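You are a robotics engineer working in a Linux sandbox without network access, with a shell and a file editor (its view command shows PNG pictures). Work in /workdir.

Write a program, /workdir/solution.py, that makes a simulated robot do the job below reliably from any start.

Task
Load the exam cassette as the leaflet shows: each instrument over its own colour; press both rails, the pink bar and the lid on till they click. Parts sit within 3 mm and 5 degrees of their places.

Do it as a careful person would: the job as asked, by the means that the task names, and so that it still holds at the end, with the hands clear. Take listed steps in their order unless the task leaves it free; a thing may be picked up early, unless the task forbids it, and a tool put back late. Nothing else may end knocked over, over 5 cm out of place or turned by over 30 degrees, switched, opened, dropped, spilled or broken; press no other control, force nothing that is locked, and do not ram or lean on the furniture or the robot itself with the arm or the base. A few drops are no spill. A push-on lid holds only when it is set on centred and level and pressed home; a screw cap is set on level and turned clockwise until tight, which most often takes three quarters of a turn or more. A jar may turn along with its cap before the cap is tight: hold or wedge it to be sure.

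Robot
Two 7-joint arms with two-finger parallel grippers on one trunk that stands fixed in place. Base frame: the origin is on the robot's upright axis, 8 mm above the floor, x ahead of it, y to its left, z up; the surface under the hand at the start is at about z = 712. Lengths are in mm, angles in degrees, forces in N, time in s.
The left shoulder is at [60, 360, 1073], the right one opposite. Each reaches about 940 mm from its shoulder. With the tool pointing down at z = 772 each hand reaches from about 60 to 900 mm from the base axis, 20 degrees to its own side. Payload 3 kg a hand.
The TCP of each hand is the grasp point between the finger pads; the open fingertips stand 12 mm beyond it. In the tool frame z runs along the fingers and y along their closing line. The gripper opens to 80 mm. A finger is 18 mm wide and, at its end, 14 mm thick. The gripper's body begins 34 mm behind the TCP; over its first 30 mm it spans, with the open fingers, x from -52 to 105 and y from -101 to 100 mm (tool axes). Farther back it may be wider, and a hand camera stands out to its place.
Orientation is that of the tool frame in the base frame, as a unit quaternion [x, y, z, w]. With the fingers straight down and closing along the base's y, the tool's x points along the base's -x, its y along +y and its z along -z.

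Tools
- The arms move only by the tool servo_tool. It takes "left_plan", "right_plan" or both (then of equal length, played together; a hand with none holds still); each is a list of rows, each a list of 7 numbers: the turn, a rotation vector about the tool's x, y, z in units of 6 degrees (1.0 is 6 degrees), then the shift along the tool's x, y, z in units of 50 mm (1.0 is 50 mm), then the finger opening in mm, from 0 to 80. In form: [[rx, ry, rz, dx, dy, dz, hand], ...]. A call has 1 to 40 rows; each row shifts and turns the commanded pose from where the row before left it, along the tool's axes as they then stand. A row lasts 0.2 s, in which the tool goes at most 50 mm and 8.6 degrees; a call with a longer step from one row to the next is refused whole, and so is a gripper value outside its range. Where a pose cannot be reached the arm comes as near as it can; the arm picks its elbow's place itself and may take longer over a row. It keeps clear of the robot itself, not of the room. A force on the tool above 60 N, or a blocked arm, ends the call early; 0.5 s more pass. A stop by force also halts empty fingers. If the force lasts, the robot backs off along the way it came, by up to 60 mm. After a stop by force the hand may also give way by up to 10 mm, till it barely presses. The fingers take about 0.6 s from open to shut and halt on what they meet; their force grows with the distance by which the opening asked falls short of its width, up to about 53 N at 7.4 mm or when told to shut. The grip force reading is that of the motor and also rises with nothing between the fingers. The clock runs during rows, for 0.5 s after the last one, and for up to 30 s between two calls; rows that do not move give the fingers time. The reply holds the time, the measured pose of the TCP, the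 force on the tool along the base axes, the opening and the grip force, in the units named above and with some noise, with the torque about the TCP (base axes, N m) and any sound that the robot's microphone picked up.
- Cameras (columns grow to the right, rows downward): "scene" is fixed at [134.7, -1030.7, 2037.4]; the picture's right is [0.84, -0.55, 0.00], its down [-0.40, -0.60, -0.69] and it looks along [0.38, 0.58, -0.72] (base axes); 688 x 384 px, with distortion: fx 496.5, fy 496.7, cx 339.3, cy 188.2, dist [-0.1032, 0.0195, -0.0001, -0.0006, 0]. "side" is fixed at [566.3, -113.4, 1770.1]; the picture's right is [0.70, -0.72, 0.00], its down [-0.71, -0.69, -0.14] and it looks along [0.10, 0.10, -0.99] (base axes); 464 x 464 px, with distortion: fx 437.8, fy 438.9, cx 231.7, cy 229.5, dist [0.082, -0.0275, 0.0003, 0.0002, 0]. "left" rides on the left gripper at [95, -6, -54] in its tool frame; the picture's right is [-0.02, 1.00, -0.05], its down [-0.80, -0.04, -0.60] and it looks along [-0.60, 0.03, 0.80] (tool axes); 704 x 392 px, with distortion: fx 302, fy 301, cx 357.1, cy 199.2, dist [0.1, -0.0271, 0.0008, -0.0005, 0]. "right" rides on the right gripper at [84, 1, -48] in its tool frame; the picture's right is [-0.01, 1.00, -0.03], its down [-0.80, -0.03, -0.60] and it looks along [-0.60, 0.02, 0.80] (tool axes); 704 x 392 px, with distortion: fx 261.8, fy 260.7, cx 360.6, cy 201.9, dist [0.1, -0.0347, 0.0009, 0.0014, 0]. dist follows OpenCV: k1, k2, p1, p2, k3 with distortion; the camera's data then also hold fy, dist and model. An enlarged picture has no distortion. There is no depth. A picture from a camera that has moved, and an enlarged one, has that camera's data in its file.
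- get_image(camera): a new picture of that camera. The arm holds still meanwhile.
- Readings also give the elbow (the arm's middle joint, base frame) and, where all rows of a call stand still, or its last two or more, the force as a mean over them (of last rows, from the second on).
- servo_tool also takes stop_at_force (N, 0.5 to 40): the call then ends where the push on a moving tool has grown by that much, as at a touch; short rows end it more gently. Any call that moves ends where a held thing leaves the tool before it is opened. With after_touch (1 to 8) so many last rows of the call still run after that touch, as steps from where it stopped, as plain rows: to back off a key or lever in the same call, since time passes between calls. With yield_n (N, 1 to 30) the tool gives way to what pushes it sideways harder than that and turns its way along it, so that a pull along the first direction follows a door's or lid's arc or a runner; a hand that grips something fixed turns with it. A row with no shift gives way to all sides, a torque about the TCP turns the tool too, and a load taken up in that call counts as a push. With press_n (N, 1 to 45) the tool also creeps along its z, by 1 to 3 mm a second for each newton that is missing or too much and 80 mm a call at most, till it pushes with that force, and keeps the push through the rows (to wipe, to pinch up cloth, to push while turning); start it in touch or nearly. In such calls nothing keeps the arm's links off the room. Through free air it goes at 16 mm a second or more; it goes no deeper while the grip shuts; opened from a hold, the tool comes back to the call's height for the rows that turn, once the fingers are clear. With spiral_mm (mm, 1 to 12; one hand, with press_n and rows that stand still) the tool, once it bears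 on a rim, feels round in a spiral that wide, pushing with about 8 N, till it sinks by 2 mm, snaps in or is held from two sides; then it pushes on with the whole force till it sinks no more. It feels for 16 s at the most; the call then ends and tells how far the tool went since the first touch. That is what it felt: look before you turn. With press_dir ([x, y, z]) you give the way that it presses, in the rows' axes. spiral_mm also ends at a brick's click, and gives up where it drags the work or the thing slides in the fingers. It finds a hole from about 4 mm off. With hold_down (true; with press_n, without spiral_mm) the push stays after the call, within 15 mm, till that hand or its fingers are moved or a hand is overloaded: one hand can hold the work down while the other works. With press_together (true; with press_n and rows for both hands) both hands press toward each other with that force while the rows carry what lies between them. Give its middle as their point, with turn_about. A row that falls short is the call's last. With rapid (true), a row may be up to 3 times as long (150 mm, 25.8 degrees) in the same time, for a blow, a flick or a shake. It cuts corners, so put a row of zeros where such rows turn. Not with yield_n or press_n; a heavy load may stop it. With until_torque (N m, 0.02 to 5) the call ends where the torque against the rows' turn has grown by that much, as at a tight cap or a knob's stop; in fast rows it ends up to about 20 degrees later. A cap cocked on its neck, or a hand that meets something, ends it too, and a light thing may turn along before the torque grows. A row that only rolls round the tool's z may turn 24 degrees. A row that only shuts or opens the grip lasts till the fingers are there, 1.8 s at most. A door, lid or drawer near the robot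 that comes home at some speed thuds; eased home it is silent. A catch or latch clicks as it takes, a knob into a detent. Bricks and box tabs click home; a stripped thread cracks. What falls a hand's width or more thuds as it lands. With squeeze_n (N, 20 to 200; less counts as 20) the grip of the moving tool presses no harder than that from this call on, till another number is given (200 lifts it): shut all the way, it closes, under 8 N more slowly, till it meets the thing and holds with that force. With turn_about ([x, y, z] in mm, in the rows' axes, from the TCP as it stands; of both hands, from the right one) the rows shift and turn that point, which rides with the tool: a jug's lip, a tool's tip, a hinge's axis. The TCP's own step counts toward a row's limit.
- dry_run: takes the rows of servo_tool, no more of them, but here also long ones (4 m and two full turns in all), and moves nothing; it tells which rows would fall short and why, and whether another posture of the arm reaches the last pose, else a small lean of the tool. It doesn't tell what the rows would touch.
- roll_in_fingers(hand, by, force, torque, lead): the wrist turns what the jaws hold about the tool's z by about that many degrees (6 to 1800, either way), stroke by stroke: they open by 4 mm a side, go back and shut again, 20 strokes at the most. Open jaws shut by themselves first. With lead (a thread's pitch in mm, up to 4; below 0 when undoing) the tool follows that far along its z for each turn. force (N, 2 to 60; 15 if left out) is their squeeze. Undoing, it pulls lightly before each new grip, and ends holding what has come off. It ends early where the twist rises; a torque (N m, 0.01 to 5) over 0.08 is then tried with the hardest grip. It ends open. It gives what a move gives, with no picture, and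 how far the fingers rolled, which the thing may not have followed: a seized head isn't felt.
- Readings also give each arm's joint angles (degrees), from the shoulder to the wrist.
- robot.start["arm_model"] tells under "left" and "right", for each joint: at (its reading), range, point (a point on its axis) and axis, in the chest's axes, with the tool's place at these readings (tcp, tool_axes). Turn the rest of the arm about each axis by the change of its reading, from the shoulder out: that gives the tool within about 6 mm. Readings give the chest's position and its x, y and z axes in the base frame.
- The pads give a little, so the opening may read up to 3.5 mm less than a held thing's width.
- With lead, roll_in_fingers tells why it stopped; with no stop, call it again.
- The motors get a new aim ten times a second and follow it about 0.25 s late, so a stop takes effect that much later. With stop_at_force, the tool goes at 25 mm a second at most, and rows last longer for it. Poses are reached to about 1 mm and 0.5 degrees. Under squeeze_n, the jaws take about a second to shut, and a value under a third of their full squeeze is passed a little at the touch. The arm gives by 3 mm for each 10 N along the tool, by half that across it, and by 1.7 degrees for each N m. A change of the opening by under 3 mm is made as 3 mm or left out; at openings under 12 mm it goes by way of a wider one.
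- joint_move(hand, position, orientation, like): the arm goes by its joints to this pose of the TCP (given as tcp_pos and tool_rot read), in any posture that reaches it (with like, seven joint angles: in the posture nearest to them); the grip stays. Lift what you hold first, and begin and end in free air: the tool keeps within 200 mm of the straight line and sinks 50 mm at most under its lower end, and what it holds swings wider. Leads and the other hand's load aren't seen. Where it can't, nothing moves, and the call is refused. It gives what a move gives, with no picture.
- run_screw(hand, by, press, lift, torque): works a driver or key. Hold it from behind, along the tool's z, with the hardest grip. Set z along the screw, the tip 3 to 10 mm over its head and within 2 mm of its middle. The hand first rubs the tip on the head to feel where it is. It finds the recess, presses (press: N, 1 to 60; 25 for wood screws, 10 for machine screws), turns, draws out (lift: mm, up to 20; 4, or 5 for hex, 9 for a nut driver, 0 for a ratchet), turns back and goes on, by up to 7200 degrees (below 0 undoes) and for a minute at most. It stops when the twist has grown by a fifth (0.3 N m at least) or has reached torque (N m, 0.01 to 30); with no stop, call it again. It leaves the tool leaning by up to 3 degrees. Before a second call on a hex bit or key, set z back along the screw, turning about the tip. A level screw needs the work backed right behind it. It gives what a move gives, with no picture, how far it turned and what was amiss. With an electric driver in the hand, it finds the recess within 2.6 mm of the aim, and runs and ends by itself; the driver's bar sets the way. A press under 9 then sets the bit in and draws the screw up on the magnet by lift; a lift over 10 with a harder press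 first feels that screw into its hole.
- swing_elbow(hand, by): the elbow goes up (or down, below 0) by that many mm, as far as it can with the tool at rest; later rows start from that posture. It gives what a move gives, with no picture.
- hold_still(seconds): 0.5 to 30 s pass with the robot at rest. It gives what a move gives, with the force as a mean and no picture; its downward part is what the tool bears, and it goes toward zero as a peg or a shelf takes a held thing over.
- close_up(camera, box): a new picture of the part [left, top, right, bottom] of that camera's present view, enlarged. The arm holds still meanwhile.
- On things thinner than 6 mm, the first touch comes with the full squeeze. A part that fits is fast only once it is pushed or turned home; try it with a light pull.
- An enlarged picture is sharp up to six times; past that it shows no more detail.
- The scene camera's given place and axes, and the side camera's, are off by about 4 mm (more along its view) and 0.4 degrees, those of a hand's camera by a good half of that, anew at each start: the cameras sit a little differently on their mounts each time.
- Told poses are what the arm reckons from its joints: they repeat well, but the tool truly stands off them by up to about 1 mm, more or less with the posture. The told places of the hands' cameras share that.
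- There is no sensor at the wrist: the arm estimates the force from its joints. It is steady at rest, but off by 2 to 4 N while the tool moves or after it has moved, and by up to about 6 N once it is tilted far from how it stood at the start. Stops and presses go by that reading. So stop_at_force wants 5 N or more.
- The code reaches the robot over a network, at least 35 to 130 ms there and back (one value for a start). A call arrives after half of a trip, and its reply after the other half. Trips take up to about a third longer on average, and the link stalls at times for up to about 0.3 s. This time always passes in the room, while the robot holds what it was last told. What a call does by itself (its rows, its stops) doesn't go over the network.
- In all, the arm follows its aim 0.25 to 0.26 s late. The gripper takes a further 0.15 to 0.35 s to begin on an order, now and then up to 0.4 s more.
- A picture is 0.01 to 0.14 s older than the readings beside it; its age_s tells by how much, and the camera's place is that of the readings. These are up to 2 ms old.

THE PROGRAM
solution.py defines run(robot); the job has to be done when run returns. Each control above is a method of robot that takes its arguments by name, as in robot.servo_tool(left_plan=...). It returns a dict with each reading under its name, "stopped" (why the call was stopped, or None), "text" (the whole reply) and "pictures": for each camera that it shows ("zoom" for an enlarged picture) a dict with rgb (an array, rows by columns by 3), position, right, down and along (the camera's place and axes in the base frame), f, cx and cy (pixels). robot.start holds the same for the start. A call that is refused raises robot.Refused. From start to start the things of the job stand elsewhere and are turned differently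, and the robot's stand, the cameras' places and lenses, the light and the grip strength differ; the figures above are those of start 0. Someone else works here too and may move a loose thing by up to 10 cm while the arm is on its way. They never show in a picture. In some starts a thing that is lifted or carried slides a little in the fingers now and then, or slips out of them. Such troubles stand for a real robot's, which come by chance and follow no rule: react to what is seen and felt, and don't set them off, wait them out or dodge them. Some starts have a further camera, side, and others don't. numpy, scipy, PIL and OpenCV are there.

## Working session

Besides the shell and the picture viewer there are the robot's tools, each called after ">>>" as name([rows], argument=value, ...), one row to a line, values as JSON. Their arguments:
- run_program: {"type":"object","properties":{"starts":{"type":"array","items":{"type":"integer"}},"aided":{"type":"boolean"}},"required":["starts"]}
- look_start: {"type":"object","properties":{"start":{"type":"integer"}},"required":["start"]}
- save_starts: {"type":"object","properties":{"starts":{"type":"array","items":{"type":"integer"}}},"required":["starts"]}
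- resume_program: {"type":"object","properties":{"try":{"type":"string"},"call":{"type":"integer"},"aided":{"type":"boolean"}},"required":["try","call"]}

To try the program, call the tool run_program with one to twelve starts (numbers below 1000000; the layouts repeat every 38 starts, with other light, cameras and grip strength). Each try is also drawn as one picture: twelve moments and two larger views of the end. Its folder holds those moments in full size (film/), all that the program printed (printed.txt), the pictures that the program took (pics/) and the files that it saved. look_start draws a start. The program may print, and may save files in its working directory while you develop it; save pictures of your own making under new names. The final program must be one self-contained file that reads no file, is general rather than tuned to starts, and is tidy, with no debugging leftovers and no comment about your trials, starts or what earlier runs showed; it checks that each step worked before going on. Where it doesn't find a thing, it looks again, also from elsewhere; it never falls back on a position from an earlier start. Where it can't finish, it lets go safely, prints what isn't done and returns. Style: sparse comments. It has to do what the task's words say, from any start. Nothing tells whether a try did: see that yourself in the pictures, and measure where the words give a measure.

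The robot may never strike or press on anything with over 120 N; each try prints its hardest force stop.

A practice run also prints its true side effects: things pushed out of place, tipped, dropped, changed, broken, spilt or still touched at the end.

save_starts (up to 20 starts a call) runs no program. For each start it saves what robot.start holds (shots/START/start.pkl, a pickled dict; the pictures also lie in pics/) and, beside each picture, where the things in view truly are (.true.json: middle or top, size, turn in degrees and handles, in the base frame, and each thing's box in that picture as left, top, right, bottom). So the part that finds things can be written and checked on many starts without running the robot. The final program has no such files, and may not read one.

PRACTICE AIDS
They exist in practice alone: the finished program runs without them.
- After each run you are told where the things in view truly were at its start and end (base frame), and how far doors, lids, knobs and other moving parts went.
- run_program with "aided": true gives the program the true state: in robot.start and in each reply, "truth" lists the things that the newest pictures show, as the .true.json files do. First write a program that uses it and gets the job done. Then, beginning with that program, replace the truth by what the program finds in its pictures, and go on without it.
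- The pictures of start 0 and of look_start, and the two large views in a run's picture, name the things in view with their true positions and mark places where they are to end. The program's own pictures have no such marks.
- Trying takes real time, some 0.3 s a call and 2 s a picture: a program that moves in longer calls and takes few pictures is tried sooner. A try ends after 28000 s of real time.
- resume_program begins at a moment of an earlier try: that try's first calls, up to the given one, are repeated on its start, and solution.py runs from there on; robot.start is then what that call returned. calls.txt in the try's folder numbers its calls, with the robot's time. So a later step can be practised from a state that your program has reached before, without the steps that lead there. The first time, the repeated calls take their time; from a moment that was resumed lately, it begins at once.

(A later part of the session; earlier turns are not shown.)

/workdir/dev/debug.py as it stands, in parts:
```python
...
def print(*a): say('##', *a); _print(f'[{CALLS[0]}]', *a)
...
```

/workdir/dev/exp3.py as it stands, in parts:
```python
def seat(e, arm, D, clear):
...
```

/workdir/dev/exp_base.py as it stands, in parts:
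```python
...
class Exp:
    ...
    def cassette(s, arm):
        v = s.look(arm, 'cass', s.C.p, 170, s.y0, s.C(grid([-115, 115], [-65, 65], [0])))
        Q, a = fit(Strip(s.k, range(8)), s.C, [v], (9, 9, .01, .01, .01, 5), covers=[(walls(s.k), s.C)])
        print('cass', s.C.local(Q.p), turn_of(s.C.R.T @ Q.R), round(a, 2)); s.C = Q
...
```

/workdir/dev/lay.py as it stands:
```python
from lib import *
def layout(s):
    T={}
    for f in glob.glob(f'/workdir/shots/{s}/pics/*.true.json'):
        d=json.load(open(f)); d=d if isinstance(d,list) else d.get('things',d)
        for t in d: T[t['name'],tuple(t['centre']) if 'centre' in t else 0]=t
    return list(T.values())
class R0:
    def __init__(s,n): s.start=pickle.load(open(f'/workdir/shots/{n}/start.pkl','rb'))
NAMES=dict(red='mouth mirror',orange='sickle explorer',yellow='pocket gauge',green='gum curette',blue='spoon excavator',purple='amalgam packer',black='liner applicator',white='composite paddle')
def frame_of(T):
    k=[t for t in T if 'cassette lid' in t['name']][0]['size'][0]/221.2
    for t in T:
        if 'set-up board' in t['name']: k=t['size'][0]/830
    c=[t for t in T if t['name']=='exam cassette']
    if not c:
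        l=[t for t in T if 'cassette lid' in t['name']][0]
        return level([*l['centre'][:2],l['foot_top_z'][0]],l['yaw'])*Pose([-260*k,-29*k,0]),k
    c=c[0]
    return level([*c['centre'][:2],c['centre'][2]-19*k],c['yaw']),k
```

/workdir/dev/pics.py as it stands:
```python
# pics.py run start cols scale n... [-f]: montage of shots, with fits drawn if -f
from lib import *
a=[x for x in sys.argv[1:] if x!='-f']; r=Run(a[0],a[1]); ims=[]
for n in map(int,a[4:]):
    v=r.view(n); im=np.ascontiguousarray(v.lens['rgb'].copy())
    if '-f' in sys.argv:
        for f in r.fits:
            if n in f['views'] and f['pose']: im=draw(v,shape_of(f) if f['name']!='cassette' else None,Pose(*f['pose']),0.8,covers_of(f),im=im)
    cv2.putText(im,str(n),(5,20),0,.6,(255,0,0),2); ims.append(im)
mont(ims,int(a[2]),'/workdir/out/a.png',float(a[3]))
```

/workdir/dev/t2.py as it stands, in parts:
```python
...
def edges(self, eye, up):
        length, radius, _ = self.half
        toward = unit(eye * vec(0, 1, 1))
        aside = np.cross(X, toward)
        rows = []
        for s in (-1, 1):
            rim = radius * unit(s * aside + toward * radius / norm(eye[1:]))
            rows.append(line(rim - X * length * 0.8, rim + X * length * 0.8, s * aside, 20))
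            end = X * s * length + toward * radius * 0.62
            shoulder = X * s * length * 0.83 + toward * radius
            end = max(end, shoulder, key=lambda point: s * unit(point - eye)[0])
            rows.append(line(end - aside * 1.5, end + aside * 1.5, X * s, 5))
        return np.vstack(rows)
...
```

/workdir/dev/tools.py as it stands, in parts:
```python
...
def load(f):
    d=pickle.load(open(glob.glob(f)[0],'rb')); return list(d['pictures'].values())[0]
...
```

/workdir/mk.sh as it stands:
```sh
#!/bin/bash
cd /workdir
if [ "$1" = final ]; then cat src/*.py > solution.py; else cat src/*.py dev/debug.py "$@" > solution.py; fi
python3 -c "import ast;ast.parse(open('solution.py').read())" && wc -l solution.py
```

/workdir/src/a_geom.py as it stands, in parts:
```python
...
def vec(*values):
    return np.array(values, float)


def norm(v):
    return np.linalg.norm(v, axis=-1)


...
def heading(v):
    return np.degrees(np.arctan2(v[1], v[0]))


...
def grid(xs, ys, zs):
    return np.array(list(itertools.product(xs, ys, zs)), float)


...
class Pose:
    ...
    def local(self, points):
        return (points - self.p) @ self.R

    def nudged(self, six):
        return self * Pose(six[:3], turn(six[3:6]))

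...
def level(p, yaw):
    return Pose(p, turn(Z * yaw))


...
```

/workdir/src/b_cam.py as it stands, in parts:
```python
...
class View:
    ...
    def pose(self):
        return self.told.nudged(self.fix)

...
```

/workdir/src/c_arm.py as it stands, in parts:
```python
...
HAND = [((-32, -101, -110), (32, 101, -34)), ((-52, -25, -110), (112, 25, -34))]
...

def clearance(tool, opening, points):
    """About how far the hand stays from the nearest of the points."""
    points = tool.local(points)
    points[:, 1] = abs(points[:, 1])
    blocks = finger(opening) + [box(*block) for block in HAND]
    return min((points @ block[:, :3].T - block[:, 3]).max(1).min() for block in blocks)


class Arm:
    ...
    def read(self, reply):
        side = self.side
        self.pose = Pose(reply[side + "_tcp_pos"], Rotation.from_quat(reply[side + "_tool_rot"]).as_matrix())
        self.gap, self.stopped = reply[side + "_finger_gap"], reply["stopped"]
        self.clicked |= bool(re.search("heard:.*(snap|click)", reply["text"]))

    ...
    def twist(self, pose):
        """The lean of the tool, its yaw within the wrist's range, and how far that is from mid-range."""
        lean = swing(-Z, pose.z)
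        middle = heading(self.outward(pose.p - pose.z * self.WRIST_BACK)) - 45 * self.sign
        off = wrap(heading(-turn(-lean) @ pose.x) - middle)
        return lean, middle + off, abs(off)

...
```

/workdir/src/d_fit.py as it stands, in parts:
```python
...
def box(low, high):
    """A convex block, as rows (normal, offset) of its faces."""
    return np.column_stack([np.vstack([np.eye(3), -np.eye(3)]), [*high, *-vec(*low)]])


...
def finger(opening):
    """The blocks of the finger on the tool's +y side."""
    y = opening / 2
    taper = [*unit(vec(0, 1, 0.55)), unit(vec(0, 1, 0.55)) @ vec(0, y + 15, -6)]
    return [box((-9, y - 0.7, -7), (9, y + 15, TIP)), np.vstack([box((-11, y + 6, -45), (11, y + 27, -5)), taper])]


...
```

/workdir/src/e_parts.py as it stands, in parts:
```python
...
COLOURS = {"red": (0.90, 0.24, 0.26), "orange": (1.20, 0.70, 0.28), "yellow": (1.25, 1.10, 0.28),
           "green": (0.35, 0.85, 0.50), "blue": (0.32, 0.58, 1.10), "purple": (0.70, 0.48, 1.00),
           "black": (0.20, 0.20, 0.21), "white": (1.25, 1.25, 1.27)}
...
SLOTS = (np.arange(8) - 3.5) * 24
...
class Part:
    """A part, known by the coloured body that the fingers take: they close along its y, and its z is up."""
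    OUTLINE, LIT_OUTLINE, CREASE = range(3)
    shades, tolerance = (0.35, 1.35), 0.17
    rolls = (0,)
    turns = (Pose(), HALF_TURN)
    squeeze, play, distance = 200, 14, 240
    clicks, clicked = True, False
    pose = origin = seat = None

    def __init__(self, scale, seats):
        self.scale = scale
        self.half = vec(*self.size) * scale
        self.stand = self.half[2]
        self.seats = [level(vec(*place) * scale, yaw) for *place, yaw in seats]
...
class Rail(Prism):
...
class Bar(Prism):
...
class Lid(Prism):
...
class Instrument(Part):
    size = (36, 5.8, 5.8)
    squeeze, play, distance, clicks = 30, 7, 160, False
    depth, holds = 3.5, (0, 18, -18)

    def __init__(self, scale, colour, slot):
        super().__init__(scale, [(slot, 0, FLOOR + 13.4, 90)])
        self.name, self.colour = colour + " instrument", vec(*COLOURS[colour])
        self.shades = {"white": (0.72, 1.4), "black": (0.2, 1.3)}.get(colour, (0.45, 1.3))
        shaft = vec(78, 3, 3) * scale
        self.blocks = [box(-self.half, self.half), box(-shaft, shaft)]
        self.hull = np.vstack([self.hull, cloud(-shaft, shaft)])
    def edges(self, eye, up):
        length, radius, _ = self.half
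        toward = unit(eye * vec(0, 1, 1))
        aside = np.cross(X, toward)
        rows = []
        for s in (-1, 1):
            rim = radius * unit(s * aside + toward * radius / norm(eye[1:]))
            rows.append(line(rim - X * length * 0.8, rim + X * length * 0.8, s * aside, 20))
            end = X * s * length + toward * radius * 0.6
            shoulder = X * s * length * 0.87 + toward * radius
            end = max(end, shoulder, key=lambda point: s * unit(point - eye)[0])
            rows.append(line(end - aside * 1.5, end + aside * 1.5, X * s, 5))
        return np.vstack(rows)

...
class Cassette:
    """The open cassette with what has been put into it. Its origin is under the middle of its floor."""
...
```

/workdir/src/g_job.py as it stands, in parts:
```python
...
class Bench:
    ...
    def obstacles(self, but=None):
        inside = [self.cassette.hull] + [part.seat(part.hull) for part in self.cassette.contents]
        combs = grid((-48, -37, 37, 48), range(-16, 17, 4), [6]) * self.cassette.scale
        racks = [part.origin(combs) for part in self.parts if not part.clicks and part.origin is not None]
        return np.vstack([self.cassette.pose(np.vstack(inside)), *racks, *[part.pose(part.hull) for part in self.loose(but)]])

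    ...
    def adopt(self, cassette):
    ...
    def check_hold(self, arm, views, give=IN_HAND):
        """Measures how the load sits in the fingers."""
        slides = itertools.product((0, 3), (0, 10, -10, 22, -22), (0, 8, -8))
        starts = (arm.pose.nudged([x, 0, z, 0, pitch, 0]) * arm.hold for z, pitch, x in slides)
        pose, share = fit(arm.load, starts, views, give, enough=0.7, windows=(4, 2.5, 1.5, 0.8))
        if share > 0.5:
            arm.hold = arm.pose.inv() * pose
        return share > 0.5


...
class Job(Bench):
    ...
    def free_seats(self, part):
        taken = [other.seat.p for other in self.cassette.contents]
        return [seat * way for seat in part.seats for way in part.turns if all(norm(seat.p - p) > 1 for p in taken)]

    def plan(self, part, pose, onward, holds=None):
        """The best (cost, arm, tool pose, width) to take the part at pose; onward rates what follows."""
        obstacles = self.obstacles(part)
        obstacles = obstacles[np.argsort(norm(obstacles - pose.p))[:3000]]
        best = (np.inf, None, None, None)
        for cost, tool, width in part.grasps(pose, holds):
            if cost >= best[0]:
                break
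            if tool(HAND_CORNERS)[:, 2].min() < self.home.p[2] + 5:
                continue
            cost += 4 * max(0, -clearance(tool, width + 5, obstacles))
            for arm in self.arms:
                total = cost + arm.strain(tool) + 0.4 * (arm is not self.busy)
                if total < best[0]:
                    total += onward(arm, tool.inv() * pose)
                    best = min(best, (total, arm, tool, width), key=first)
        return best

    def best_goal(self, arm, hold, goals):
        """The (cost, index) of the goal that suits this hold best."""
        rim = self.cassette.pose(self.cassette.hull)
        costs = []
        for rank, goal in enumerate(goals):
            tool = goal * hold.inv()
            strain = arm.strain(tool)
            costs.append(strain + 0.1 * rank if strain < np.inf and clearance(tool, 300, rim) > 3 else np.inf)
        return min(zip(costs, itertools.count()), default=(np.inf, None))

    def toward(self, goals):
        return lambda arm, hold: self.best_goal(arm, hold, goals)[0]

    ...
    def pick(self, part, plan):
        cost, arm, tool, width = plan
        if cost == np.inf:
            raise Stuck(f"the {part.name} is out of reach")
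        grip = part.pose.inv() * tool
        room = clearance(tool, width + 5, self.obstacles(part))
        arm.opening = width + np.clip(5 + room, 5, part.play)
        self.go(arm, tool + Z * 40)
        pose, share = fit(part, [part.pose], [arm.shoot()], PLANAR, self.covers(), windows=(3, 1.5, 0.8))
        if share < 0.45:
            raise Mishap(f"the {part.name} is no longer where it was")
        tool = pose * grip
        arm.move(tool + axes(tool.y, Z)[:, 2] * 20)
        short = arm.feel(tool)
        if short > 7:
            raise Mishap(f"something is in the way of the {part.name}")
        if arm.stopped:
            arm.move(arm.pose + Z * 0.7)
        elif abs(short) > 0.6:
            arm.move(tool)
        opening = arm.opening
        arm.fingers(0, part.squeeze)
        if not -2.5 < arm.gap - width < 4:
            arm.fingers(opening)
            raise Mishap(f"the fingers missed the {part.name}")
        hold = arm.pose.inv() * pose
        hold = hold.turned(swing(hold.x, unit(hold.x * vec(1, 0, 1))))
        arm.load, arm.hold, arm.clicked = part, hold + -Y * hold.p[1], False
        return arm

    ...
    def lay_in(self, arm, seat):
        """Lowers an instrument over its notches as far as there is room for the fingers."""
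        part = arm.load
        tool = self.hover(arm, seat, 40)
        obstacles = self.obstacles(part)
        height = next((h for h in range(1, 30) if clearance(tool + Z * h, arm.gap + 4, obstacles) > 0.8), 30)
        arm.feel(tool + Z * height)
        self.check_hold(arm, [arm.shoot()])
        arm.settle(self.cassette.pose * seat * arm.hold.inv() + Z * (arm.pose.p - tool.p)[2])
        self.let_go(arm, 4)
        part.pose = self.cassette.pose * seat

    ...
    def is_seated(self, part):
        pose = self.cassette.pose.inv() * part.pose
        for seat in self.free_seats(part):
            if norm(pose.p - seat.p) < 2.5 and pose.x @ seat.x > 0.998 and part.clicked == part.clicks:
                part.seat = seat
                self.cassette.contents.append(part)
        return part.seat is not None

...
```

```bash
cd /workdir && python3 - <<'EOF'
s=open('src/e_parts.py').read()
s=s.replace("size = (36, 5.8, 5.8)","size = (33.8, 5.8, 5.8)").replace("toward * radius * 0.6\n","toward * radius * 0.62\n").replace("length * 0.87 + toward","length * 0.83 + toward")
open('src/e_parts.py','w').write(s)
s=open('src/g_job.py').read()
s=s.replace("pose.x @ seat.x > 0.998 and","pose.x @ seat.x > 0.9975 and")
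open('src/g_job.py','w').write(s)
EOF
./mk.sh
```

```text
1395 solution.py
```

>>> run_program(starts=[9,0])

```text
start 9: the program ran to its end; ended at 381 s after 254 calls; force stops 0; side effects: none; picture: runs/014_start9/film.png
truly, at the start (base frame, mm): mouth mirror middle [822.0, 137.0, 732.0], turned -102.0 degrees; sickle explorer middle [838.0, 264.0, 732.0], turned 78.0 degrees; pocket gauge middle [799.0, 77.0, 732.0], turned -102.0 degrees; gum curette middle [831.0, 233.0, 732.0], turned 78.0 degrees; spoon excavator middle [825.0, 202.0, 732.0], turned -102.0 degrees; amalgam packer middle [805.0, 108.0, 732.0], turned -102.0 degrees; liner applicator middle [844.0, 295.0, 732.0], turned 78.0 degrees; composite paddle middle [818.0, 170.0, 732.0], turned -102.0 degrees; notched rail middle [577.0, -299.0, 728.0], turned 76.0 degrees; notched rail middle [622.0, -308.0, 728.0], turned -102.0 degrees; hold-down bar middle [648.0, -35.0, 725.0], turned 75.0 degrees; slotted cassette lid middle [757.0, -337.0, 733.0], turned -102.0 degrees; exam cassette middle [782.0, -75.0, 738.0], turned -102.0 degrees; cassette set-up board middle [758.0, -70.0, 725.0], turned -102.0 degrees
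truly, at the end (base frame, mm): mouth mirror middle [679.0, 30.0, 740.0], turned -101.0 degrees; sickle explorer middle [838.0, 264.0, 732.0], turned 78.0 degrees; pocket gauge middle [799.0, 77.0, 732.0], turned -102.0 degrees; gum curette middle [831.0, 233.0, 732.0], turned 78.0 degrees; spoon excavator middle [825.0, 202.0, 732.0], turned -102.0 degrees; amalgam packer middle [805.0, 108.0, 732.0], turned -102.0 degrees; liner applicator middle [844.0, 295.0, 732.0], turned 78.0 degrees; composite paddle middle [818.0, 170.0, 732.0], turned -102.0 degrees; notched rail middle [702.0, -58.0, 732.0], turned 78.0 degrees; notched rail middle [622.0, -41.0, 732.0], turned -102.0 degrees; hold-down bar middle [709.0, 173.0, 725.0], turned 78.0 degrees; slotted cassette lid middle [757.0, -336.0, 733.0], turned -102.0 degrees
[150] Trying again: something is in the way of the red instrument.
[162] Trying again: something is in the way of the red instrument.
[174] Trying again: something is in the way of the red instrument.
[186] Trying again: something is in the way of the red instrument.
[198] Trying again: something is in the way of the red instrument.
[210] Trying again: something is in the way of the red instrument.
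[222] Trying again: something is in the way of the red instrument.
[234] Trying again: something is in the way of the red instrument.
[246] Trying again: something is in the way of the red instrument.
[250] Stopped: a step kept failing. Not done: red instrument, orange instrument, yellow instrument, green instrument, blue instrument, purple instrument, black instrument, white instrument, pink bar, lid.

start 0: the program ran to its end; ended at 310 s after 184 calls; force stops 0; side effects: none; picture: runs/014_start0/film.png
truly, at the start (base frame, mm): mouth mirror middle [774.0, 184.0, 733.0], turned -76.0 degrees; sickle explorer middle [741.0, 274.0, 733.0], turned 104.0 degrees; pocket gauge middle [780.0, 120.0, 733.0], turned -76.0 degrees; gum curette middle [733.0, 305.0, 733.0], turned 104.0 degrees; spoon excavator middle [748.0, 243.0, 733.0], turned -76.0 degrees; amalgam packer middle [772.0, 151.0, 733.0], turned -76.0 degrees; liner applicator middle [725.0, 335.0, 733.0], turned 104.0 degrees; composite paddle middle [756.0, 212.0, 733.0], turned -76.0 degrees; notched rail middle [730.0, -314.0, 726.0], turned 110.0 degrees; notched rail middle [792.0, -301.0, 729.0], turned -76.0 degrees; hold-down bar middle [688.0, -95.0, 725.0], turned 104.0 degrees; slotted cassette lid middle [924.0, -267.0, 733.0], turned -76.0 degrees; exam cassette middle [831.0, -22.0, 738.0], turned -76.0 degrees; cassette set-up board middle [808.0, -28.0, 725.0], turned -76.0 degrees
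truly, at the end (base frame, mm): mouth mirror middle [704.0, 28.0, 737.0], turned -76.0 degrees; sickle explorer middle [741.0, 274.0, 733.0], turned 104.0 degrees; pocket gauge middle [780.0, 120.0, 733.0], turned -76.0 degrees; gum curette middle [733.0, 305.0, 733.0], turned 104.0 degrees; spoon excavator middle [749.0, 243.0, 733.0], turned -76.0 degrees; amalgam packer middle [772.0, 151.0, 733.0], turned -76.0 degrees; liner applicator middle [725.0, 335.0, 733.0], turned 104.0 degrees; composite paddle middle [756.0, 212.0, 733.0], turned -76.0 degrees; notched rail middle [673.0, -64.0, 733.0], turned 105.0 degrees; notched rail middle [752.0, -43.0, 733.0], turned -75.0 degrees; hold-down bar middle [621.0, 158.0, 725.0], turned 104.0 degrees; slotted cassette lid middle [924.0, -267.0, 733.0], turned -76.0 degrees
[180] Stopped: the orange instrument is out of reach. Not done: orange instrument, yellow instrument, green instrument, blue instrument, purple instrument, black instrument, white instrument, pink bar, lid.
```

```bash
cd /workdir && grep -A24 "^\[12[0-9]\] pick red" runs/014_start9/trace.txt | cut -c1-170; echo; tail -22 runs/014_start0/trace.txt | cut -c1-170
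```

```text
[128] pick red instrument [-215.5  -14.9   13. ] yaw 90 tilt 0 cost 0.6 left lean 0 yaw -12 at [-17.5   0.    8.7]
[130]   fit pick red instrument [130] 0.92 x1 [0.1 0.1 0. ] [-0.  -0.   0.1]
[132]   feel left pick -0.1  [ 0.8 -0.1 -0.1]
[133]   fingers left 0 10.3
[135]   fit check_hold red instrument [135] 0.85 x18 [ 6.7 -0.1 -3.8] [-0.  -2.7 -0.1]
[135]   fit track_cassette cassette [135] 0.92 x1 [ 1.2 -0.9 -0. ] [-0.   0.   0.5]
[136]   feel left lay_in -0.4  [ 0.4 -0.  -0.4]
[137]   fit check_hold red instrument [137] 0.60 x30 [3.1 0.1 1.6] [ 0.  -7.2 -0. ]
[140] let_go red instrument [ -80.9 -123.7   36.4] yaw 90 tilt 0
[141]   fingers left 14.3 14.3
[146]   fit track_cassette cassette [144, 146] 0.83 x1 [-0.3  0.  -0. ] [-0.  0.  0.]
[146]   fit inspect red instrument [144, 146] 0.76 x3 [-10.1  -0.2   4.3] [  6.5  -2.7 179.7]
[146] is_seated red instrument False [  0.5 -10.2   4.3] [ 0.   4.1 -0.1]
[146] pick red instrument [ -80.9 -133.5   21.2] yaw 90 tilt 4 cost 6.8 left lean 4 yaw -12 at [-17.5   0.    8.7]
[148]   fit pick red instrument [148] 0.52 x1 [-0.4  0.6 -0. ] [ 0.   0.  -0.4]
[150]   feel left pick 18.1 STOP [-0.1 -0.4 18.1]
[150] ## Trying again: something is in the way of the red instrument.
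[154]   fit track_cassette cassette [154] 0.84 x1 [-0.3 -0.3 -0. ] [-0.  0.  0.]
[154] fetch_cassette True [  -0.2 -123.3    0. ] yaw 0 tilt 0
[158]   fit track_cassette cassette [156, 158] 0.88 x1 [ 0.2  0.4 -0. ] [-0.  0.  0.]
[158]   fit inspect red instrument [156, 158] 0.69 x3 [ 0.1  0.2 -0.1] [0.1 0.2 0.1]
[158] is_seated red instrument False [  0.4 -10.1   4.2] [-0.   4.3 -0. ]
[158] pick red instrument [ -81.2 -133.4   21.1] yaw 90 tilt 4 cost 6.7 left lean 4 yaw -12 at [-17.5   0.    8.7]
[160]   fit pick red instrument [160] 0.62 x1 [0.2 0.1 0. ] [ 0.  -0.   0.1]
[162]   feel left pick 18.2 STOP [-0.2  0.1 18.2]

[161]   fit inspect white instrument [159, 161] 0.97 x1 [-0.1  0.3 -0. ] [-0.5  0.7 -0.6]
[161] is_seated red instrument False [-133.6  109.9   -3.4] [ 0.  -0.1 -0.3]
[161] pick red instrument [-214.1  -14.4   13.4] yaw 90 tilt 0 cost 0.2 left lean 0 yaw 14 at [-0.  -0.   8.7]
[163]   fit pick red instrument [163] 0.98 x1 [-0.  -0.3 -0. ] [ 0.  -0.  -0.1]
[165]   feel left pick -0.1  [-0.3 -0.3 -0.1]
[166]   fingers left 0 10.4
[168]   fit check_hold red instrument [168] 0.86 x1 [-0.1 -0.   0.4] [-0. -0.  0.]
[168]   fit track_cassette cassette [168] 0.78 x1 [0.7 1.  0. ] [ 0.  -0.  -0.1]
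[169]   feel left lay_in -0.1  [-0.2  0.6 -0. ]
[170]   fit check_hold red instrument [170] 0.88 x1 [-0.9 -0.   0.1] [ 0.   0.1 -0. ]
[170] let_go red instrument [ -79.7 -123.1   41.8] yaw 90 tilt 0
[171]   fingers left 14.4 14.1
[176]   fit track_cassette cassette [174, 176] 0.88 x1 [-0.5 -0.7  0. ] [ 0. -0.  0.]
[176]   fit inspect red instrument [174, 176] 0.80 x1 [0.9 0.5 0.6] [-0.5 -0.3 -0.3]
[176] is_seated red instrument True [0.  1.7 0.6] [ 0.  -0.3 -0.3]
[180]   fit inspect orange instrument [178, 180] 0.99 x1 [-2.7 -0.3  2. ] [ 0.3  0.1 -2.8]
[180]   fit inspect green instrument [178, 180] 1.00 x1 [-2.3  0.2  2. ] [-2.1  0.2 -2.8]
[180]   fit inspect blue instrument [178, 180] 0.99 x1 [-2.3  1.   1.9] [-1.8  0.1 -2.8]
[180] is_seated orange instrument False [-252.4  109.2   -2.8] [ 0.   0.1 -0.3]
[180] set_aside orange instrument
[180] pick orange instrument [-309.5  -15.    14. ] yaw 90 tilt 0 cost inf
[180] ## Stopped: the orange instrument is out of reach. Not done: orange instrument, yellow instrument, green instrument, blue instrument, purple instrument, black instr
```

```bash
cd /workdir && export OMP_NUM_THREADS=1; python3 dev/pics.py 014 9 2 1.1 135 137 144 146 -f
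```

```text
(no output)
```

View /workdir/out/a.png

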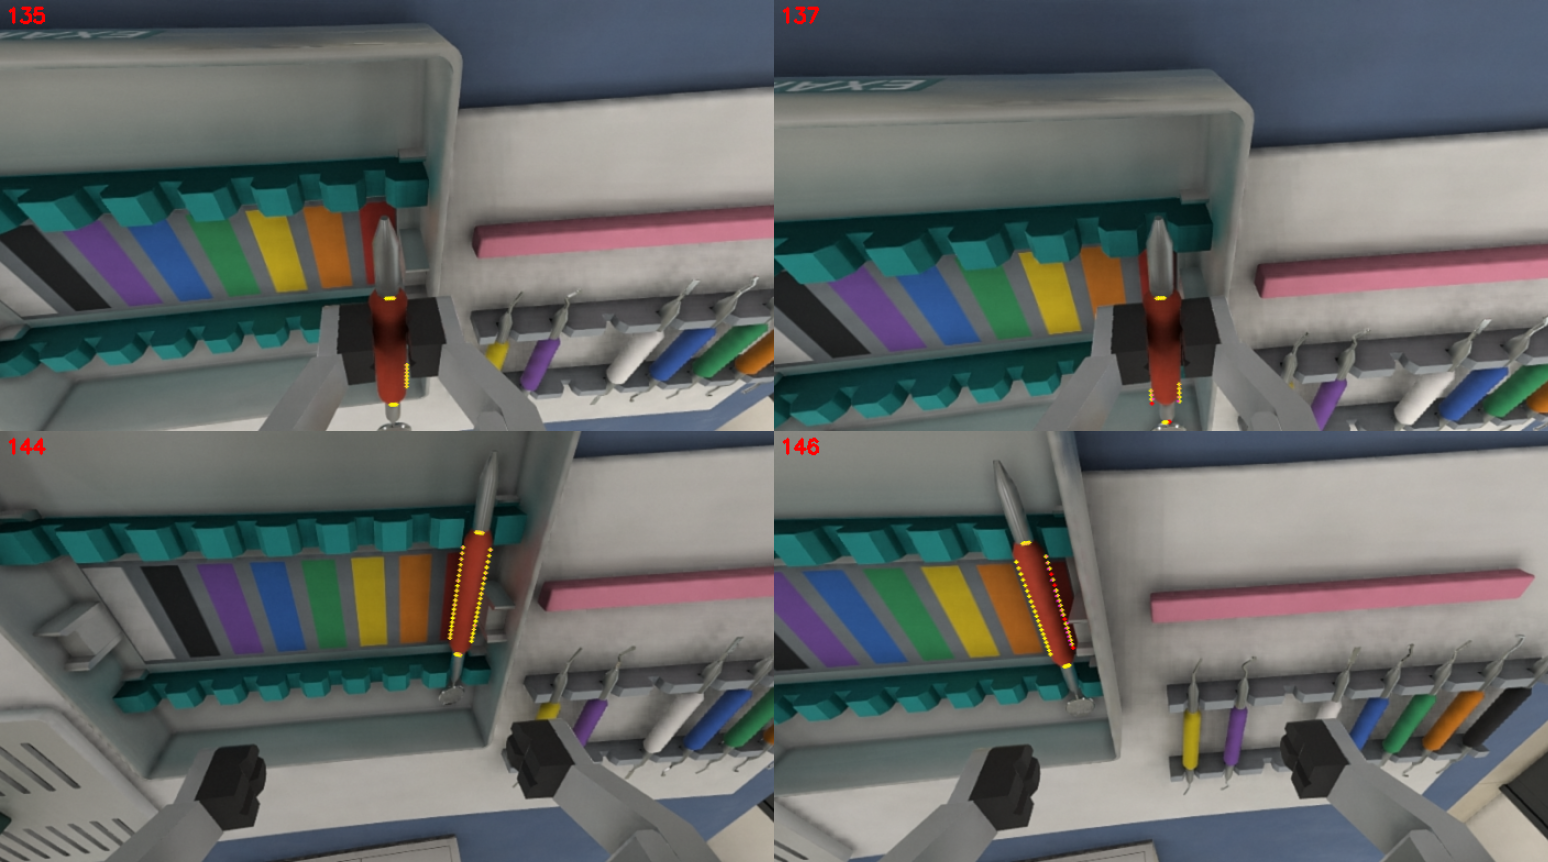

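```bash
cd /workdir && cat > dev/plan.py <<'EOF'
# offline plan of every layout from the truth
from lay import *
def job(s):
    T=layout(s); home,k=frame_of(T); j=Job(R0(s))
    j.adopt(Cassette(home,k,np.arange(8))); j.work=home*Pose(-Y*j.PULL*k); j.cassette.pose=j.work
    ins=[Instrument(k,c,SLOTS[i]) for i,c in enumerate(COLOURS)]; ins[0].turns=(Pose(),)
    j.parts=[Rail(k),Rail(k),*ins,Bar(k),Lid(k)]
    free=list(range(8))
    for p,c in zip(ins,COLOURS):
        t=[t for t in T if NAMES[c] in t['name']]
        if t: x=home.local(vec(*t[0]['centre']))[0]; p.pose=p.origin=home*level((x,-15*k,13.4*k),90)
    for p in ins:
        if p.pose is None: p.pose=p.origin=home*level((-386*k,-15*k,13.4*k),90)
    j.parts[-1].pose=j.parts[-1].origin=home*level(vec(269,29,19)*k,90)
    j.parts[-2].pose=home*level(vec(-235,-125,5.5)*k,0)
    for r,seat in zip(j.parts[:2],j.parts[0].seats): r.seat=seat; r.pose=j.work*seat; j.cassette.contents.append(r)
    j.busy=j.arms[1]
    return j
if __name__=='__main__':
  for s in map(int,sys.argv[1:]) if sys.argv[1:] else range(38):
    j=job(s); out=[]
    for p in j.parts[2:]:
        goals=[j.cassette.pose*x for x in j.free_seats(p)]
        c,arm,tool,w=j.plan(p,p.pose,j.toward(goals))
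        out.append(f'{p.name[:3]} '+(f'{arm.side[0]}{norm(arm.twist(tool)[0]):2.0f}/{c:3.1f}' if arm else '-------'))
        p.seat=p.seats[0]; j.cassette.contents.append(p)
    print(f'{s:2}',j.home.p[:2].round(),round(heading(j.home.y)),' '.join(out))
EOF
export OMP_NUM_THREADS=1; time python3 dev/plan.py
```

```text
 0 [831. -22.] 14 red l 0/0.2 ora ------- yel l 0/0.2 gre l 0/0.2 blu l 0/0.8 pur l 7/1.5 bla ------- whi ------- pin l 0/0.0 lid r42/7.1
 1 [ 794. -172.] -1 red ------- ora ------- yel r 7/1.5 gre l 7/1.4 blu l14/2.2 pur r 7/2.0 bla ------- whi ------- pin r 0/0.4 lid r 0/0.4
 2 [ 812. -134.] 4 red ------- ora ------- yel l 7/1.5 gre l 7/1.5 blu l14/2.2 pur r14/3.0 bla ------- whi ------- pin r 0/0.4 lid r 7/1.3
 3 [ 808. -156.] -2 red l 7/1.4 ora ------- yel l14/2.1 gre l 7/1.4 blu l14/2.1 pur l28/3.2 bla ------- whi ------- pin r 0/0.4 lid r 0/0.4
 4 [767. -91.] -8 red ------- ora ------- yel l 0/0.5 gre l 0/0.1 blu l 0/0.1 pur l 0/0.1 bla ------- whi ------- pin l 0/0.0 lid r 0/0.5
 5 [816. -85.] 4 red l 0/0.1 ora ------- yel l 0/0.7 gre l 0/0.1 blu l 0/0.7 pur l 7/1.5 bla ------- whi l14/4.7 pin l 0/0.0 lid r14/1.8
 6 [824. -18.] 10 red ------- ora ------- yel l 0/0.2 gre l 0/0.1 blu l 0/0.1 pur l 0/0.8 bla ------- whi ------- pin l 0/0.0 lid r21/3.8
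 7 [802.  96.] 2 red l 0/0.0 ora ------- yel l 0/0.1 gre l 0/0.1 blu l 0/0.1 pur l 0/0.1 bla ------- whi l 0/0.1 pin l 0/0.0 lid r14/1.9
 8 [810. -50.] 7 red l 0/0.1 ora ------- yel l 0/0.2 gre l 0/0.1 blu l 0/0.1 pur l 0/0.8 bla ------- whi l14/2.2 pin l 0/0.0 lid r14/1.8
 9 [782. -75.] -12 red l 0/0.6 ora ------- yel l 7/0.8 gre l 0/0.6 blu l 0/0.7 pur l 0/0.7 bla ------- whi l 0/0.7 pin l 0/0.0 lid r 0/0.5
10 [818. -32.] 1 red l 0/0.1 ora ------- yel l 0/0.7 gre l 0/0.1 blu l 0/0.1 pur l 0/0.1 bla ------- whi l 7/0.9 pin l 0/0.0 lid r 7/1.2
11 [773.  -1.] -2 red ------- ora ------- yel l 0/0.1 gre l 0/0.1 blu l 0/0.1 pur l 0/0.1 bla ------- whi ------- pin l 0/0.0 lid r 0/0.5
12 [ 794. -135.] 0 red l 0/0.1 ora ------- yel l 7/0.8 gre l 0/0.1 blu l 7/0.8 pur l 7/1.5 bla ------- whi ------- pin l 0/0.0 lid r 0/0.4
13 [820. -47.] 9 red ------- ora ------- yel l 0/0.2 gre l 0/0.1 blu l 0/0.5 pur l 7/1.1 bla ------- whi ------- pin l 0/0.0 lid r21/2.5
14 [827.   7.] 9 red l 0/0.1 ora ------- yel l 0/0.1 gre l 0/0.1 blu l 0/0.1 pur l 0/0.1 bla ------- whi l 7/1.5 pin l 0/0.0 lid r21/3.8
15 [801.  34.] 10 red l 0/0.1 ora ------- yel l 0/0.1 gre l 0/0.1 blu l 0/0.1 pur l 0/0.2 bla ------- whi l 0/0.2 pin l 0/0.0 lid r21/2.6
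16 [819. -61.] 5 red l 0/0.1 ora ------- yel l 0/0.7 gre l 0/0.1 blu l 0/0.1 pur l 7/0.9 bla ------- whi l14/2.8 pin l 0/0.0 lid r14/1.8
17 [840. -61.] 5 red ------- ora ------- yel l 7/1.4 gre l 0/0.7 blu l 7/1.4 pur l14/2.2 bla ------- whi ------- pin l 0/0.0 lid r21/2.5
18 [ 820. -114.] 3 red l 0/0.7 ora ------- yel l 7/1.5 gre l 0/0.7 blu l 7/1.5 pur l14/2.2 bla ------- whi ------- pin l 0/0.0 lid r14/1.8
19 [801. -34.] 7 red l 0/0.1 ora ------- yel l 0/0.1 gre l 0/0.1 blu l 0/0.1 pur l 0/0.2 bla ------- whi l 7/1.5 pin l 0/0.0 lid r14/1.8
20 [ 783. -276.] -4 red ------- ora ------- yel r 0/0.5 gre ------- blu r14/1.9 pur r 0/0.5 bla ------- whi ------- pin r 0/0.4 lid r 0/0.4
21 [814. -49.] 8 red ------- ora ------- yel l 0/0.2 gre l 0/0.1 blu l 0/0.2 pur l 0/0.8 bla ------- whi ------- pin l 0/0.0 lid r14/2.1
22 [812. -82.] -4 red l 0/0.7 ora ------- yel l 7/1.4 gre l 0/0.1 blu l 0/0.2 pur l 7/0.8 bla ------- whi l 7/1.4 pin l 0/0.0 lid r 0/0.5
23 [787. -73.] -12 red l 0/0.6 ora ------- yel l 7/0.8 gre l 0/0.7 blu l 0/0.7 pur l 0/0.7 bla ------- whi l 0/0.7 pin l 0/0.0 lid r 0/0.5
24 [794.   0.] 3 red l 0/0.1 ora ------- yel l 0/0.1 gre l 0/0.1 blu l 0/0.1 pur l 0/0.1 bla ------- whi l 0/0.1 pin l 0/0.0 lid r 7/1.2
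25 [808. -89.] -9 red l 7/1.4 ora ------- yel l 7/1.4 gre l 7/0.8 blu l 7/0.8 pur l 7/1.4 bla ------- whi l 7/1.4 pin l 0/0.0 lid r 0/0.5
26 [784.  76.] 11 red ------- ora ------- yel l 0/0.1 gre l 0/0.1 blu l 0/0.1 pur l 0/0.1 bla ------- whi ------- pin l 0/0.0 lid r21/2.6
27 [803. -60.] 8 red l 0/0.1 ora ------- yel l 0/0.2 gre l 0/0.1 blu l 0/0.2 pur l 0/0.8 bla ------- whi l14/2.3 pin l 0/0.0 lid r14/1.8
28 [801.  88.] 11 red l 0/0.1 ora ------- yel l 0/0.1 gre l 0/0.1 blu l 0/0.1 pur l 0/0.1 bla ------- whi l 0/0.1 pin l 0/0.0 lid r28/4.1
29 [ 760. -276.] -6 red r 0/1.1 ora ------- yel r 0/0.5 gre r28/3.5 blu r14/2.5 pur r 0/0.5 bla ------- whi r 7/1.4 pin r 0/0.4 lid r 0/0.4
30 [ 762. -135.] -5 red ------- ora ------- yel l 0/0.7 gre l 0/0.1 blu l 0/0.1 pur l 0/0.4 bla ------- whi ------- pin l 0/0.0 lid r 0/0.5
31 [812. -30.] 8 red l 0/0.1 ora ------- yel l 0/0.1 gre l 0/0.1 blu l 0/0.1 pur l 0/0.2 bla ------- whi l 7/1.5 pin l 0/0.0 lid r14/2.1
32 [784.  39.] 11 red l 0/0.1 ora ------- yel l 0/0.1 gre l 0/0.1 blu l 0/0.1 pur l 0/0.2 bla ------- whi l 0/0.2 pin l 0/0.0 lid r14/1.8
33 [796. -77.] 10 red l 0/0.2 ora ------- yel l 0/0.2 gre l 0/0.2 blu l 0/0.2 pur l 7/0.9 bla ------- whi l14/4.8 pin l 0/0.0 lid r14/1.8
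34 [843. -94.] 9 red l 0/0.3 ora ------- yel l 7/1.5 gre l 7/1.6 blu l14/2.9 pur l28/4.3 bla ------- whi ------- pin r 0/0.4 lid r35/5.2
35 [806.  -8.] -6 red l 0/0.0 ora ------- yel l 0/0.5 gre l 0/0.0 blu l 0/0.1 pur l 0/0.1 bla ------- whi l 0/0.1 pin l 0/0.0 lid r 0/0.5
36 [782. -66.] -5 red l 0/0.1 ora ------- yel l 0/0.1 gre l 0/0.1 blu l 0/0.1 pur l 0/0.1 bla ------- whi l 0/0.1 pin l 0/0.0 lid r 0/0.5
37 [ 785. -185.] -3 red ------- ora ------- yel r 0/1.1 gre l 7/1.4 blu l14/2.2 pur r 7/1.8 bla ------- whi ------- pin r 0/0.4 lid r 0/0.4
real	0m10.685s
user	0m10.572s
sys	0m0.068s
```

```bash
cd /workdir && python3 - <<'EOF'
s=open('src/c_arm.py').read()
s=s.replace('''def clearance(tool, opening, points):
    """About how far the hand stays from the nearest of the points."""''','''def clearance(tool, points, opening=None):
    """About how far the hand, with its fingers if an opening is given, stays from the nearest of the points."""''')
s=s.replace("blocks = finger(opening) + [box(*block) for block in HAND]","blocks = [box(*block) for block in HAND] + (finger(opening) if opening else [])")
open('src/c_arm.py','w').write(s)
s=open('src/g_job.py').read()
s=s.replace("clearance(tool, width + 5, obstacles)","clearance(tool, obstacles, width + 5)").replace("clearance(tool, 300, rim)","clearance(tool, rim)")
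s=s.replace("clearance(tool, width + 5, self.obstacles(part))","clearance(tool, self.obstacles(part), width + 5)").replace("clearance(tool + Z * h, arm.gap + 4, obstacles)","clearance(tool + Z * h, obstacles, arm.gap + 4)")
s=s.replace('''        slides = itertools.product((0, 3), (0, 10, -10, 22, -22), (0, 8, -8))
        starts = (arm.pose.nudged([x, 0, z, 0, pitch, 0]) * arm.hold for z, pitch, x in slides)
''','''        starts = (arm.pose.nudged([x, 0, z, 0, pitch, 0]) * arm.hold for z, pitch, x in arm.load.slides)
''')
open('src/g_job.py','w').write(s)
s=open('src/e_parts.py').read()
s=s.replace("    rolls = (0,)\n","    rolls = (0,)\n    slides = grid((0, 3), (0, 10, -10, 22, -22), (0, 8, -8))\n")
s=s.replace("depth, holds = 3.5, (0, 18, -18)","depth, holds, slides = 3.5, (0, 18, -18), [(0, 0, 0)]")
s=s.replace("X * s, 5))","X * s, 10))").replace("s * aside, 20))","s * aside, 30))")
open('src/e_parts.py','w').write(s)
EOF
./mk.sh; export OMP_NUM_THREADS=1; python3 dev/plan.py | grep -E "\-\-\-\-|[lr](2|3|4)"
```

```text
1395 solution.py
 0 [831. -22.] 14 red l 0/0.2 ora l 0/0.2 yel l 0/0.2 gre l 0/0.2 blu l 0/0.8 pur l 7/1.5 bla l14/2.4 whi ------- pin l 0/0.0 lid r42/7.1
 1 [ 794. -172.] -1 red l 7/0.8 ora l 0/0.1 yel r 7/1.5 gre l 7/1.4 blu l14/2.2 pur r 7/2.0 bla l21/6.7 whi r14/5.5 pin r 0/0.4 lid r 0/0.4
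 2 [ 812. -134.] 4 red l 0/0.7 ora l 0/0.1 yel l 7/1.5 gre l 7/1.5 blu l14/2.2 pur r14/3.0 bla ------- whi ------- pin r 0/0.4 lid r 7/1.3
 3 [ 808. -156.] -2 red l 7/1.4 ora l 0/0.1 yel l14/2.1 gre l 7/1.4 blu l14/2.1 pur l28/3.2 bla l28/4.9 whi ------- pin r 0/0.4 lid r 0/0.4
 6 [824. -18.] 10 red l 0/0.1 ora l 0/0.1 yel l 0/0.2 gre l 0/0.1 blu l 0/0.1 pur l 0/0.8 bla l 7/1.5 whi l14/2.2 pin l 0/0.0 lid r21/3.8
12 [ 794. -135.] 0 red l 0/0.1 ora l 0/0.1 yel l 7/0.8 gre l 0/0.1 blu l 7/0.8 pur l 7/1.5 bla l14/2.5 whi ------- pin l 0/0.0 lid r 0/0.4
13 [820. -47.] 9 red l 0/0.1 ora l 0/0.1 yel l 0/0.2 gre l 0/0.1 blu l 0/0.5 pur l 7/1.1 bla l14/2.2 whi l14/3.9 pin l 0/0.0 lid r21/2.5
14 [827.   7.] 9 red l 0/0.1 ora l 0/0.1 yel l 0/0.1 gre l 0/0.1 blu l 0/0.1 pur l 0/0.1 bla l 0/0.7 whi l 7/1.5 pin l 0/0.0 lid r21/3.8
15 [801.  34.] 10 red l 0/0.1 ora l 0/0.1 yel l 0/0.1 gre l 0/0.1 blu l 0/0.1 pur l 0/0.2 bla l 0/0.1 whi l 0/0.2 pin l 0/0.0 lid r21/2.6
17 [840. -61.] 5 red l 0/0.6 ora l 0/0.1 yel l 7/1.4 gre l 0/0.7 blu l 7/1.4 pur l14/2.2 bla l14/3.3 whi ------- pin l 0/0.0 lid r21/2.5
18 [ 820. -114.] 3 red l 0/0.7 ora l 0/0.1 yel l 7/1.5 gre l 0/0.7 blu l 7/1.5 pur l14/2.2 bla l28/4.5 whi ------- pin l 0/0.0 lid r14/1.8
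20 [ 783. -276.] -4 red r 0/1.1 ora r14/2.6 yel r 0/0.5 gre ------- blu r14/1.9 pur r 0/0.5 bla r28/4.5 whi r 7/1.2 pin r 0/0.4 lid r 0/0.4
26 [784.  76.] 11 red l 0/0.1 ora l 0/0.1 yel l 0/0.1 gre l 0/0.1 blu l 0/0.1 pur l 0/0.1 bla l 0/0.1 whi l 0/0.1 pin l 0/0.0 lid r21/2.6
28 [801.  88.] 11 red l 0/0.1 ora l 0/0.1 yel l 0/0.1 gre l 0/0.1 blu l 0/0.1 pur l 0/0.1 bla l 0/0.1 whi l 0/0.1 pin l 0/0.0 lid r28/4.1
29 [ 760. -276.] -6 red r 0/1.1 ora l 7/2.1 yel r 0/0.5 gre r28/3.5 blu r14/2.5 pur r 0/0.5 bla ------- whi r 7/1.4 pin r 0/0.4 lid r 0/0.4
34 [843. -94.] 9 red l 0/0.3 ora l 0/0.1 yel l 7/1.5 gre l 7/1.6 blu l14/2.9 pur l28/4.3 bla ------- whi ------- pin r 0/0.4 lid r35/5.2
37 [ 785. -185.] -3 red l 7/1.0 ora l 0/0.1 yel r 0/1.1 gre l 7/1.4 blu l14/2.2 pur r 7/1.8 bla l28/6.1 whi r14/4.4 pin r 0/0.4 lid r 0/0.4grep: warning: stray \ before -
grep: warning: stray \ before -
grep: warning: stray \ before -
```

>>> run_program(starts=[9,0])

```text
start 9: the program ran to its end; ended at 599 s after 381 calls; force stops 0; side effects: none; picture: runs/015_start9/film.png
truly, at the start (base frame, mm): mouth mirror middle [822.0, 137.0, 732.0], turned -102.0 degrees; sickle explorer middle [838.0, 264.0, 732.0], turned 78.0 degrees; pocket gauge middle [799.0, 77.0, 732.0], turned -102.0 degrees; gum curette middle [831.0, 233.0, 732.0], turned 78.0 degrees; spoon excavator middle [825.0, 202.0, 732.0], turned -102.0 degrees; amalgam packer middle [805.0, 108.0, 732.0], turned -102.0 degrees; liner applicator middle [844.0, 295.0, 732.0], turned 78.0 degrees; composite paddle middle [818.0, 170.0, 732.0], turned -102.0 degrees; notched rail middle [577.0, -299.0, 728.0], turned 76.0 degrees; notched rail middle [622.0, -308.0, 728.0], turned -102.0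 degrees; hold-down bar middle [648.0, -35.0, 725.0], turned 75.0 degrees; slotted cassette lid middle [757.0, -337.0, 733.0], turned -102.0 degrees; exam cassette middle [782.0, -75.0, 738.0], turned -102.0 degrees; cassette set-up board middle [758.0, -70.0, 725.0], turned -102.0 degrees
truly, at the end (base frame, mm): mouth mirror middle [677.0, 29.0, 736.0], turned -102.0 degrees; sickle explorer middle [662.0, 9.0, 736.0], turned 78.0 degrees; pocket gauge middle [658.0, -14.0, 736.0], turned -102.0 degrees; gum curette middle [652.0, -36.0, 736.0], turned 78.0 degrees; spoon excavator middle [648.0, -60.0, 736.0], turned -102.0 degrees; amalgam packer middle [642.0, -82.0, 736.0], turned -102.0 degrees; liner applicator middle [637.0, -104.0, 736.0], turned 78.0 degrees; composite paddle middle [818.0, 170.0, 732.0], turned -102.0 degrees; notched rail middle [690.0, -57.0, 732.0], turned 78.0 degrees; notched rail middle [609.0, -39.0, 732.0], turned -102.0 degrees; hold-down bar middle [672.0, 182.0, 725.0], turned 78.0 degrees; slotted cassette lid middle [757.0, -336.0, 733.0], turned -102.0 degrees
[44] Trying again: the pink bar is no longer where it was.
[377] Stopped: the black instrument is not to be seen. Not done: black instrument, white instrument, pink bar, lid.

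start 0: the program ran to its end; ended at 559 s after 348 calls; force stops 0; side effects: none; picture: runs/015_start0/film.png
truly, at the start (base frame, mm): mouth mirror middle [774.0, 184.0, 733.0], turned -76.0 degrees; sickle explorer middle [741.0, 274.0, 733.0], turned 104.0 degrees; pocket gauge middle [780.0, 120.0, 733.0], turned -76.0 degrees; gum curette middle [733.0, 305.0, 733.0], turned 104.0 degrees; spoon excavator middle [748.0, 243.0, 733.0], turned -76.0 degrees; amalgam packer middle [772.0, 151.0, 733.0], turned -76.0 degrees; liner applicator middle [725.0, 335.0, 733.0], turned 104.0 degrees; composite paddle middle [756.0, 212.0, 733.0], turned -76.0 degrees; notched rail middle [730.0, -314.0, 726.0], turned 110.0 degrees; notched rail middle [792.0, -301.0, 729.0], turned -76.0 degrees; hold-down bar middle [688.0, -95.0, 725.0], turned 104.0 degrees; slotted cassette lid middle [924.0, -267.0, 733.0], turned -76.0 degrees; exam cassette middle [831.0, -22.0, 738.0], turned -76.0 degrees; cassette set-up board middle [808.0, -28.0, 725.0], turned -76.0 degrees
truly, at the end (base frame, mm): mouth mirror middle [702.0, 27.0, 737.0], turned -76.0 degrees; sickle explorer middle [700.0, 3.0, 737.0], turned 104.0 degrees; pocket gauge middle [706.0, -19.0, 737.0], turned -76.0 degrees; gum curette middle [710.0, -42.0, 737.0], turned 104.0 degrees; spoon excavator middle [716.0, -64.0, 737.0], turned -76.0 degrees; amalgam packer middle [722.0, -87.0, 737.0], turned -76.0 degrees; liner applicator middle [729.0, -109.0, 737.0], turned 105.0 degrees; composite paddle middle [756.0, 212.0, 733.0], turned -76.0 degrees; notched rail middle [673.0, -64.0, 733.0], turned 104.0 degrees; notched rail middle [752.0, -43.0, 733.0], turned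 -76.0 degrees; hold-down bar middle [622.0, 158.0, 725.0], turned 104.0 degrees; slotted cassette lid middle [924.0, -267.0, 733.0], turned -76.0 degrees
[312] Trying again: the left arm fell short.
[315] Trying again: the left arm fell short.
[318] Trying again: the left arm fell short.
[321] Trying again: the left arm fell short.
[324] Trying again: the left arm fell short.
[327] Trying again: the left arm fell short.
[330] Trying again: the left arm fell short.
[333] Trying again: the left arm fell short.
[336] Trying again: the left arm fell short.
[339] Trying again: the left arm fell short.
[342] Trying again: the left arm fell short.
[344] Stopped: a step kept failing. Not done: black instrument, white instrument, pink bar, lid.
```

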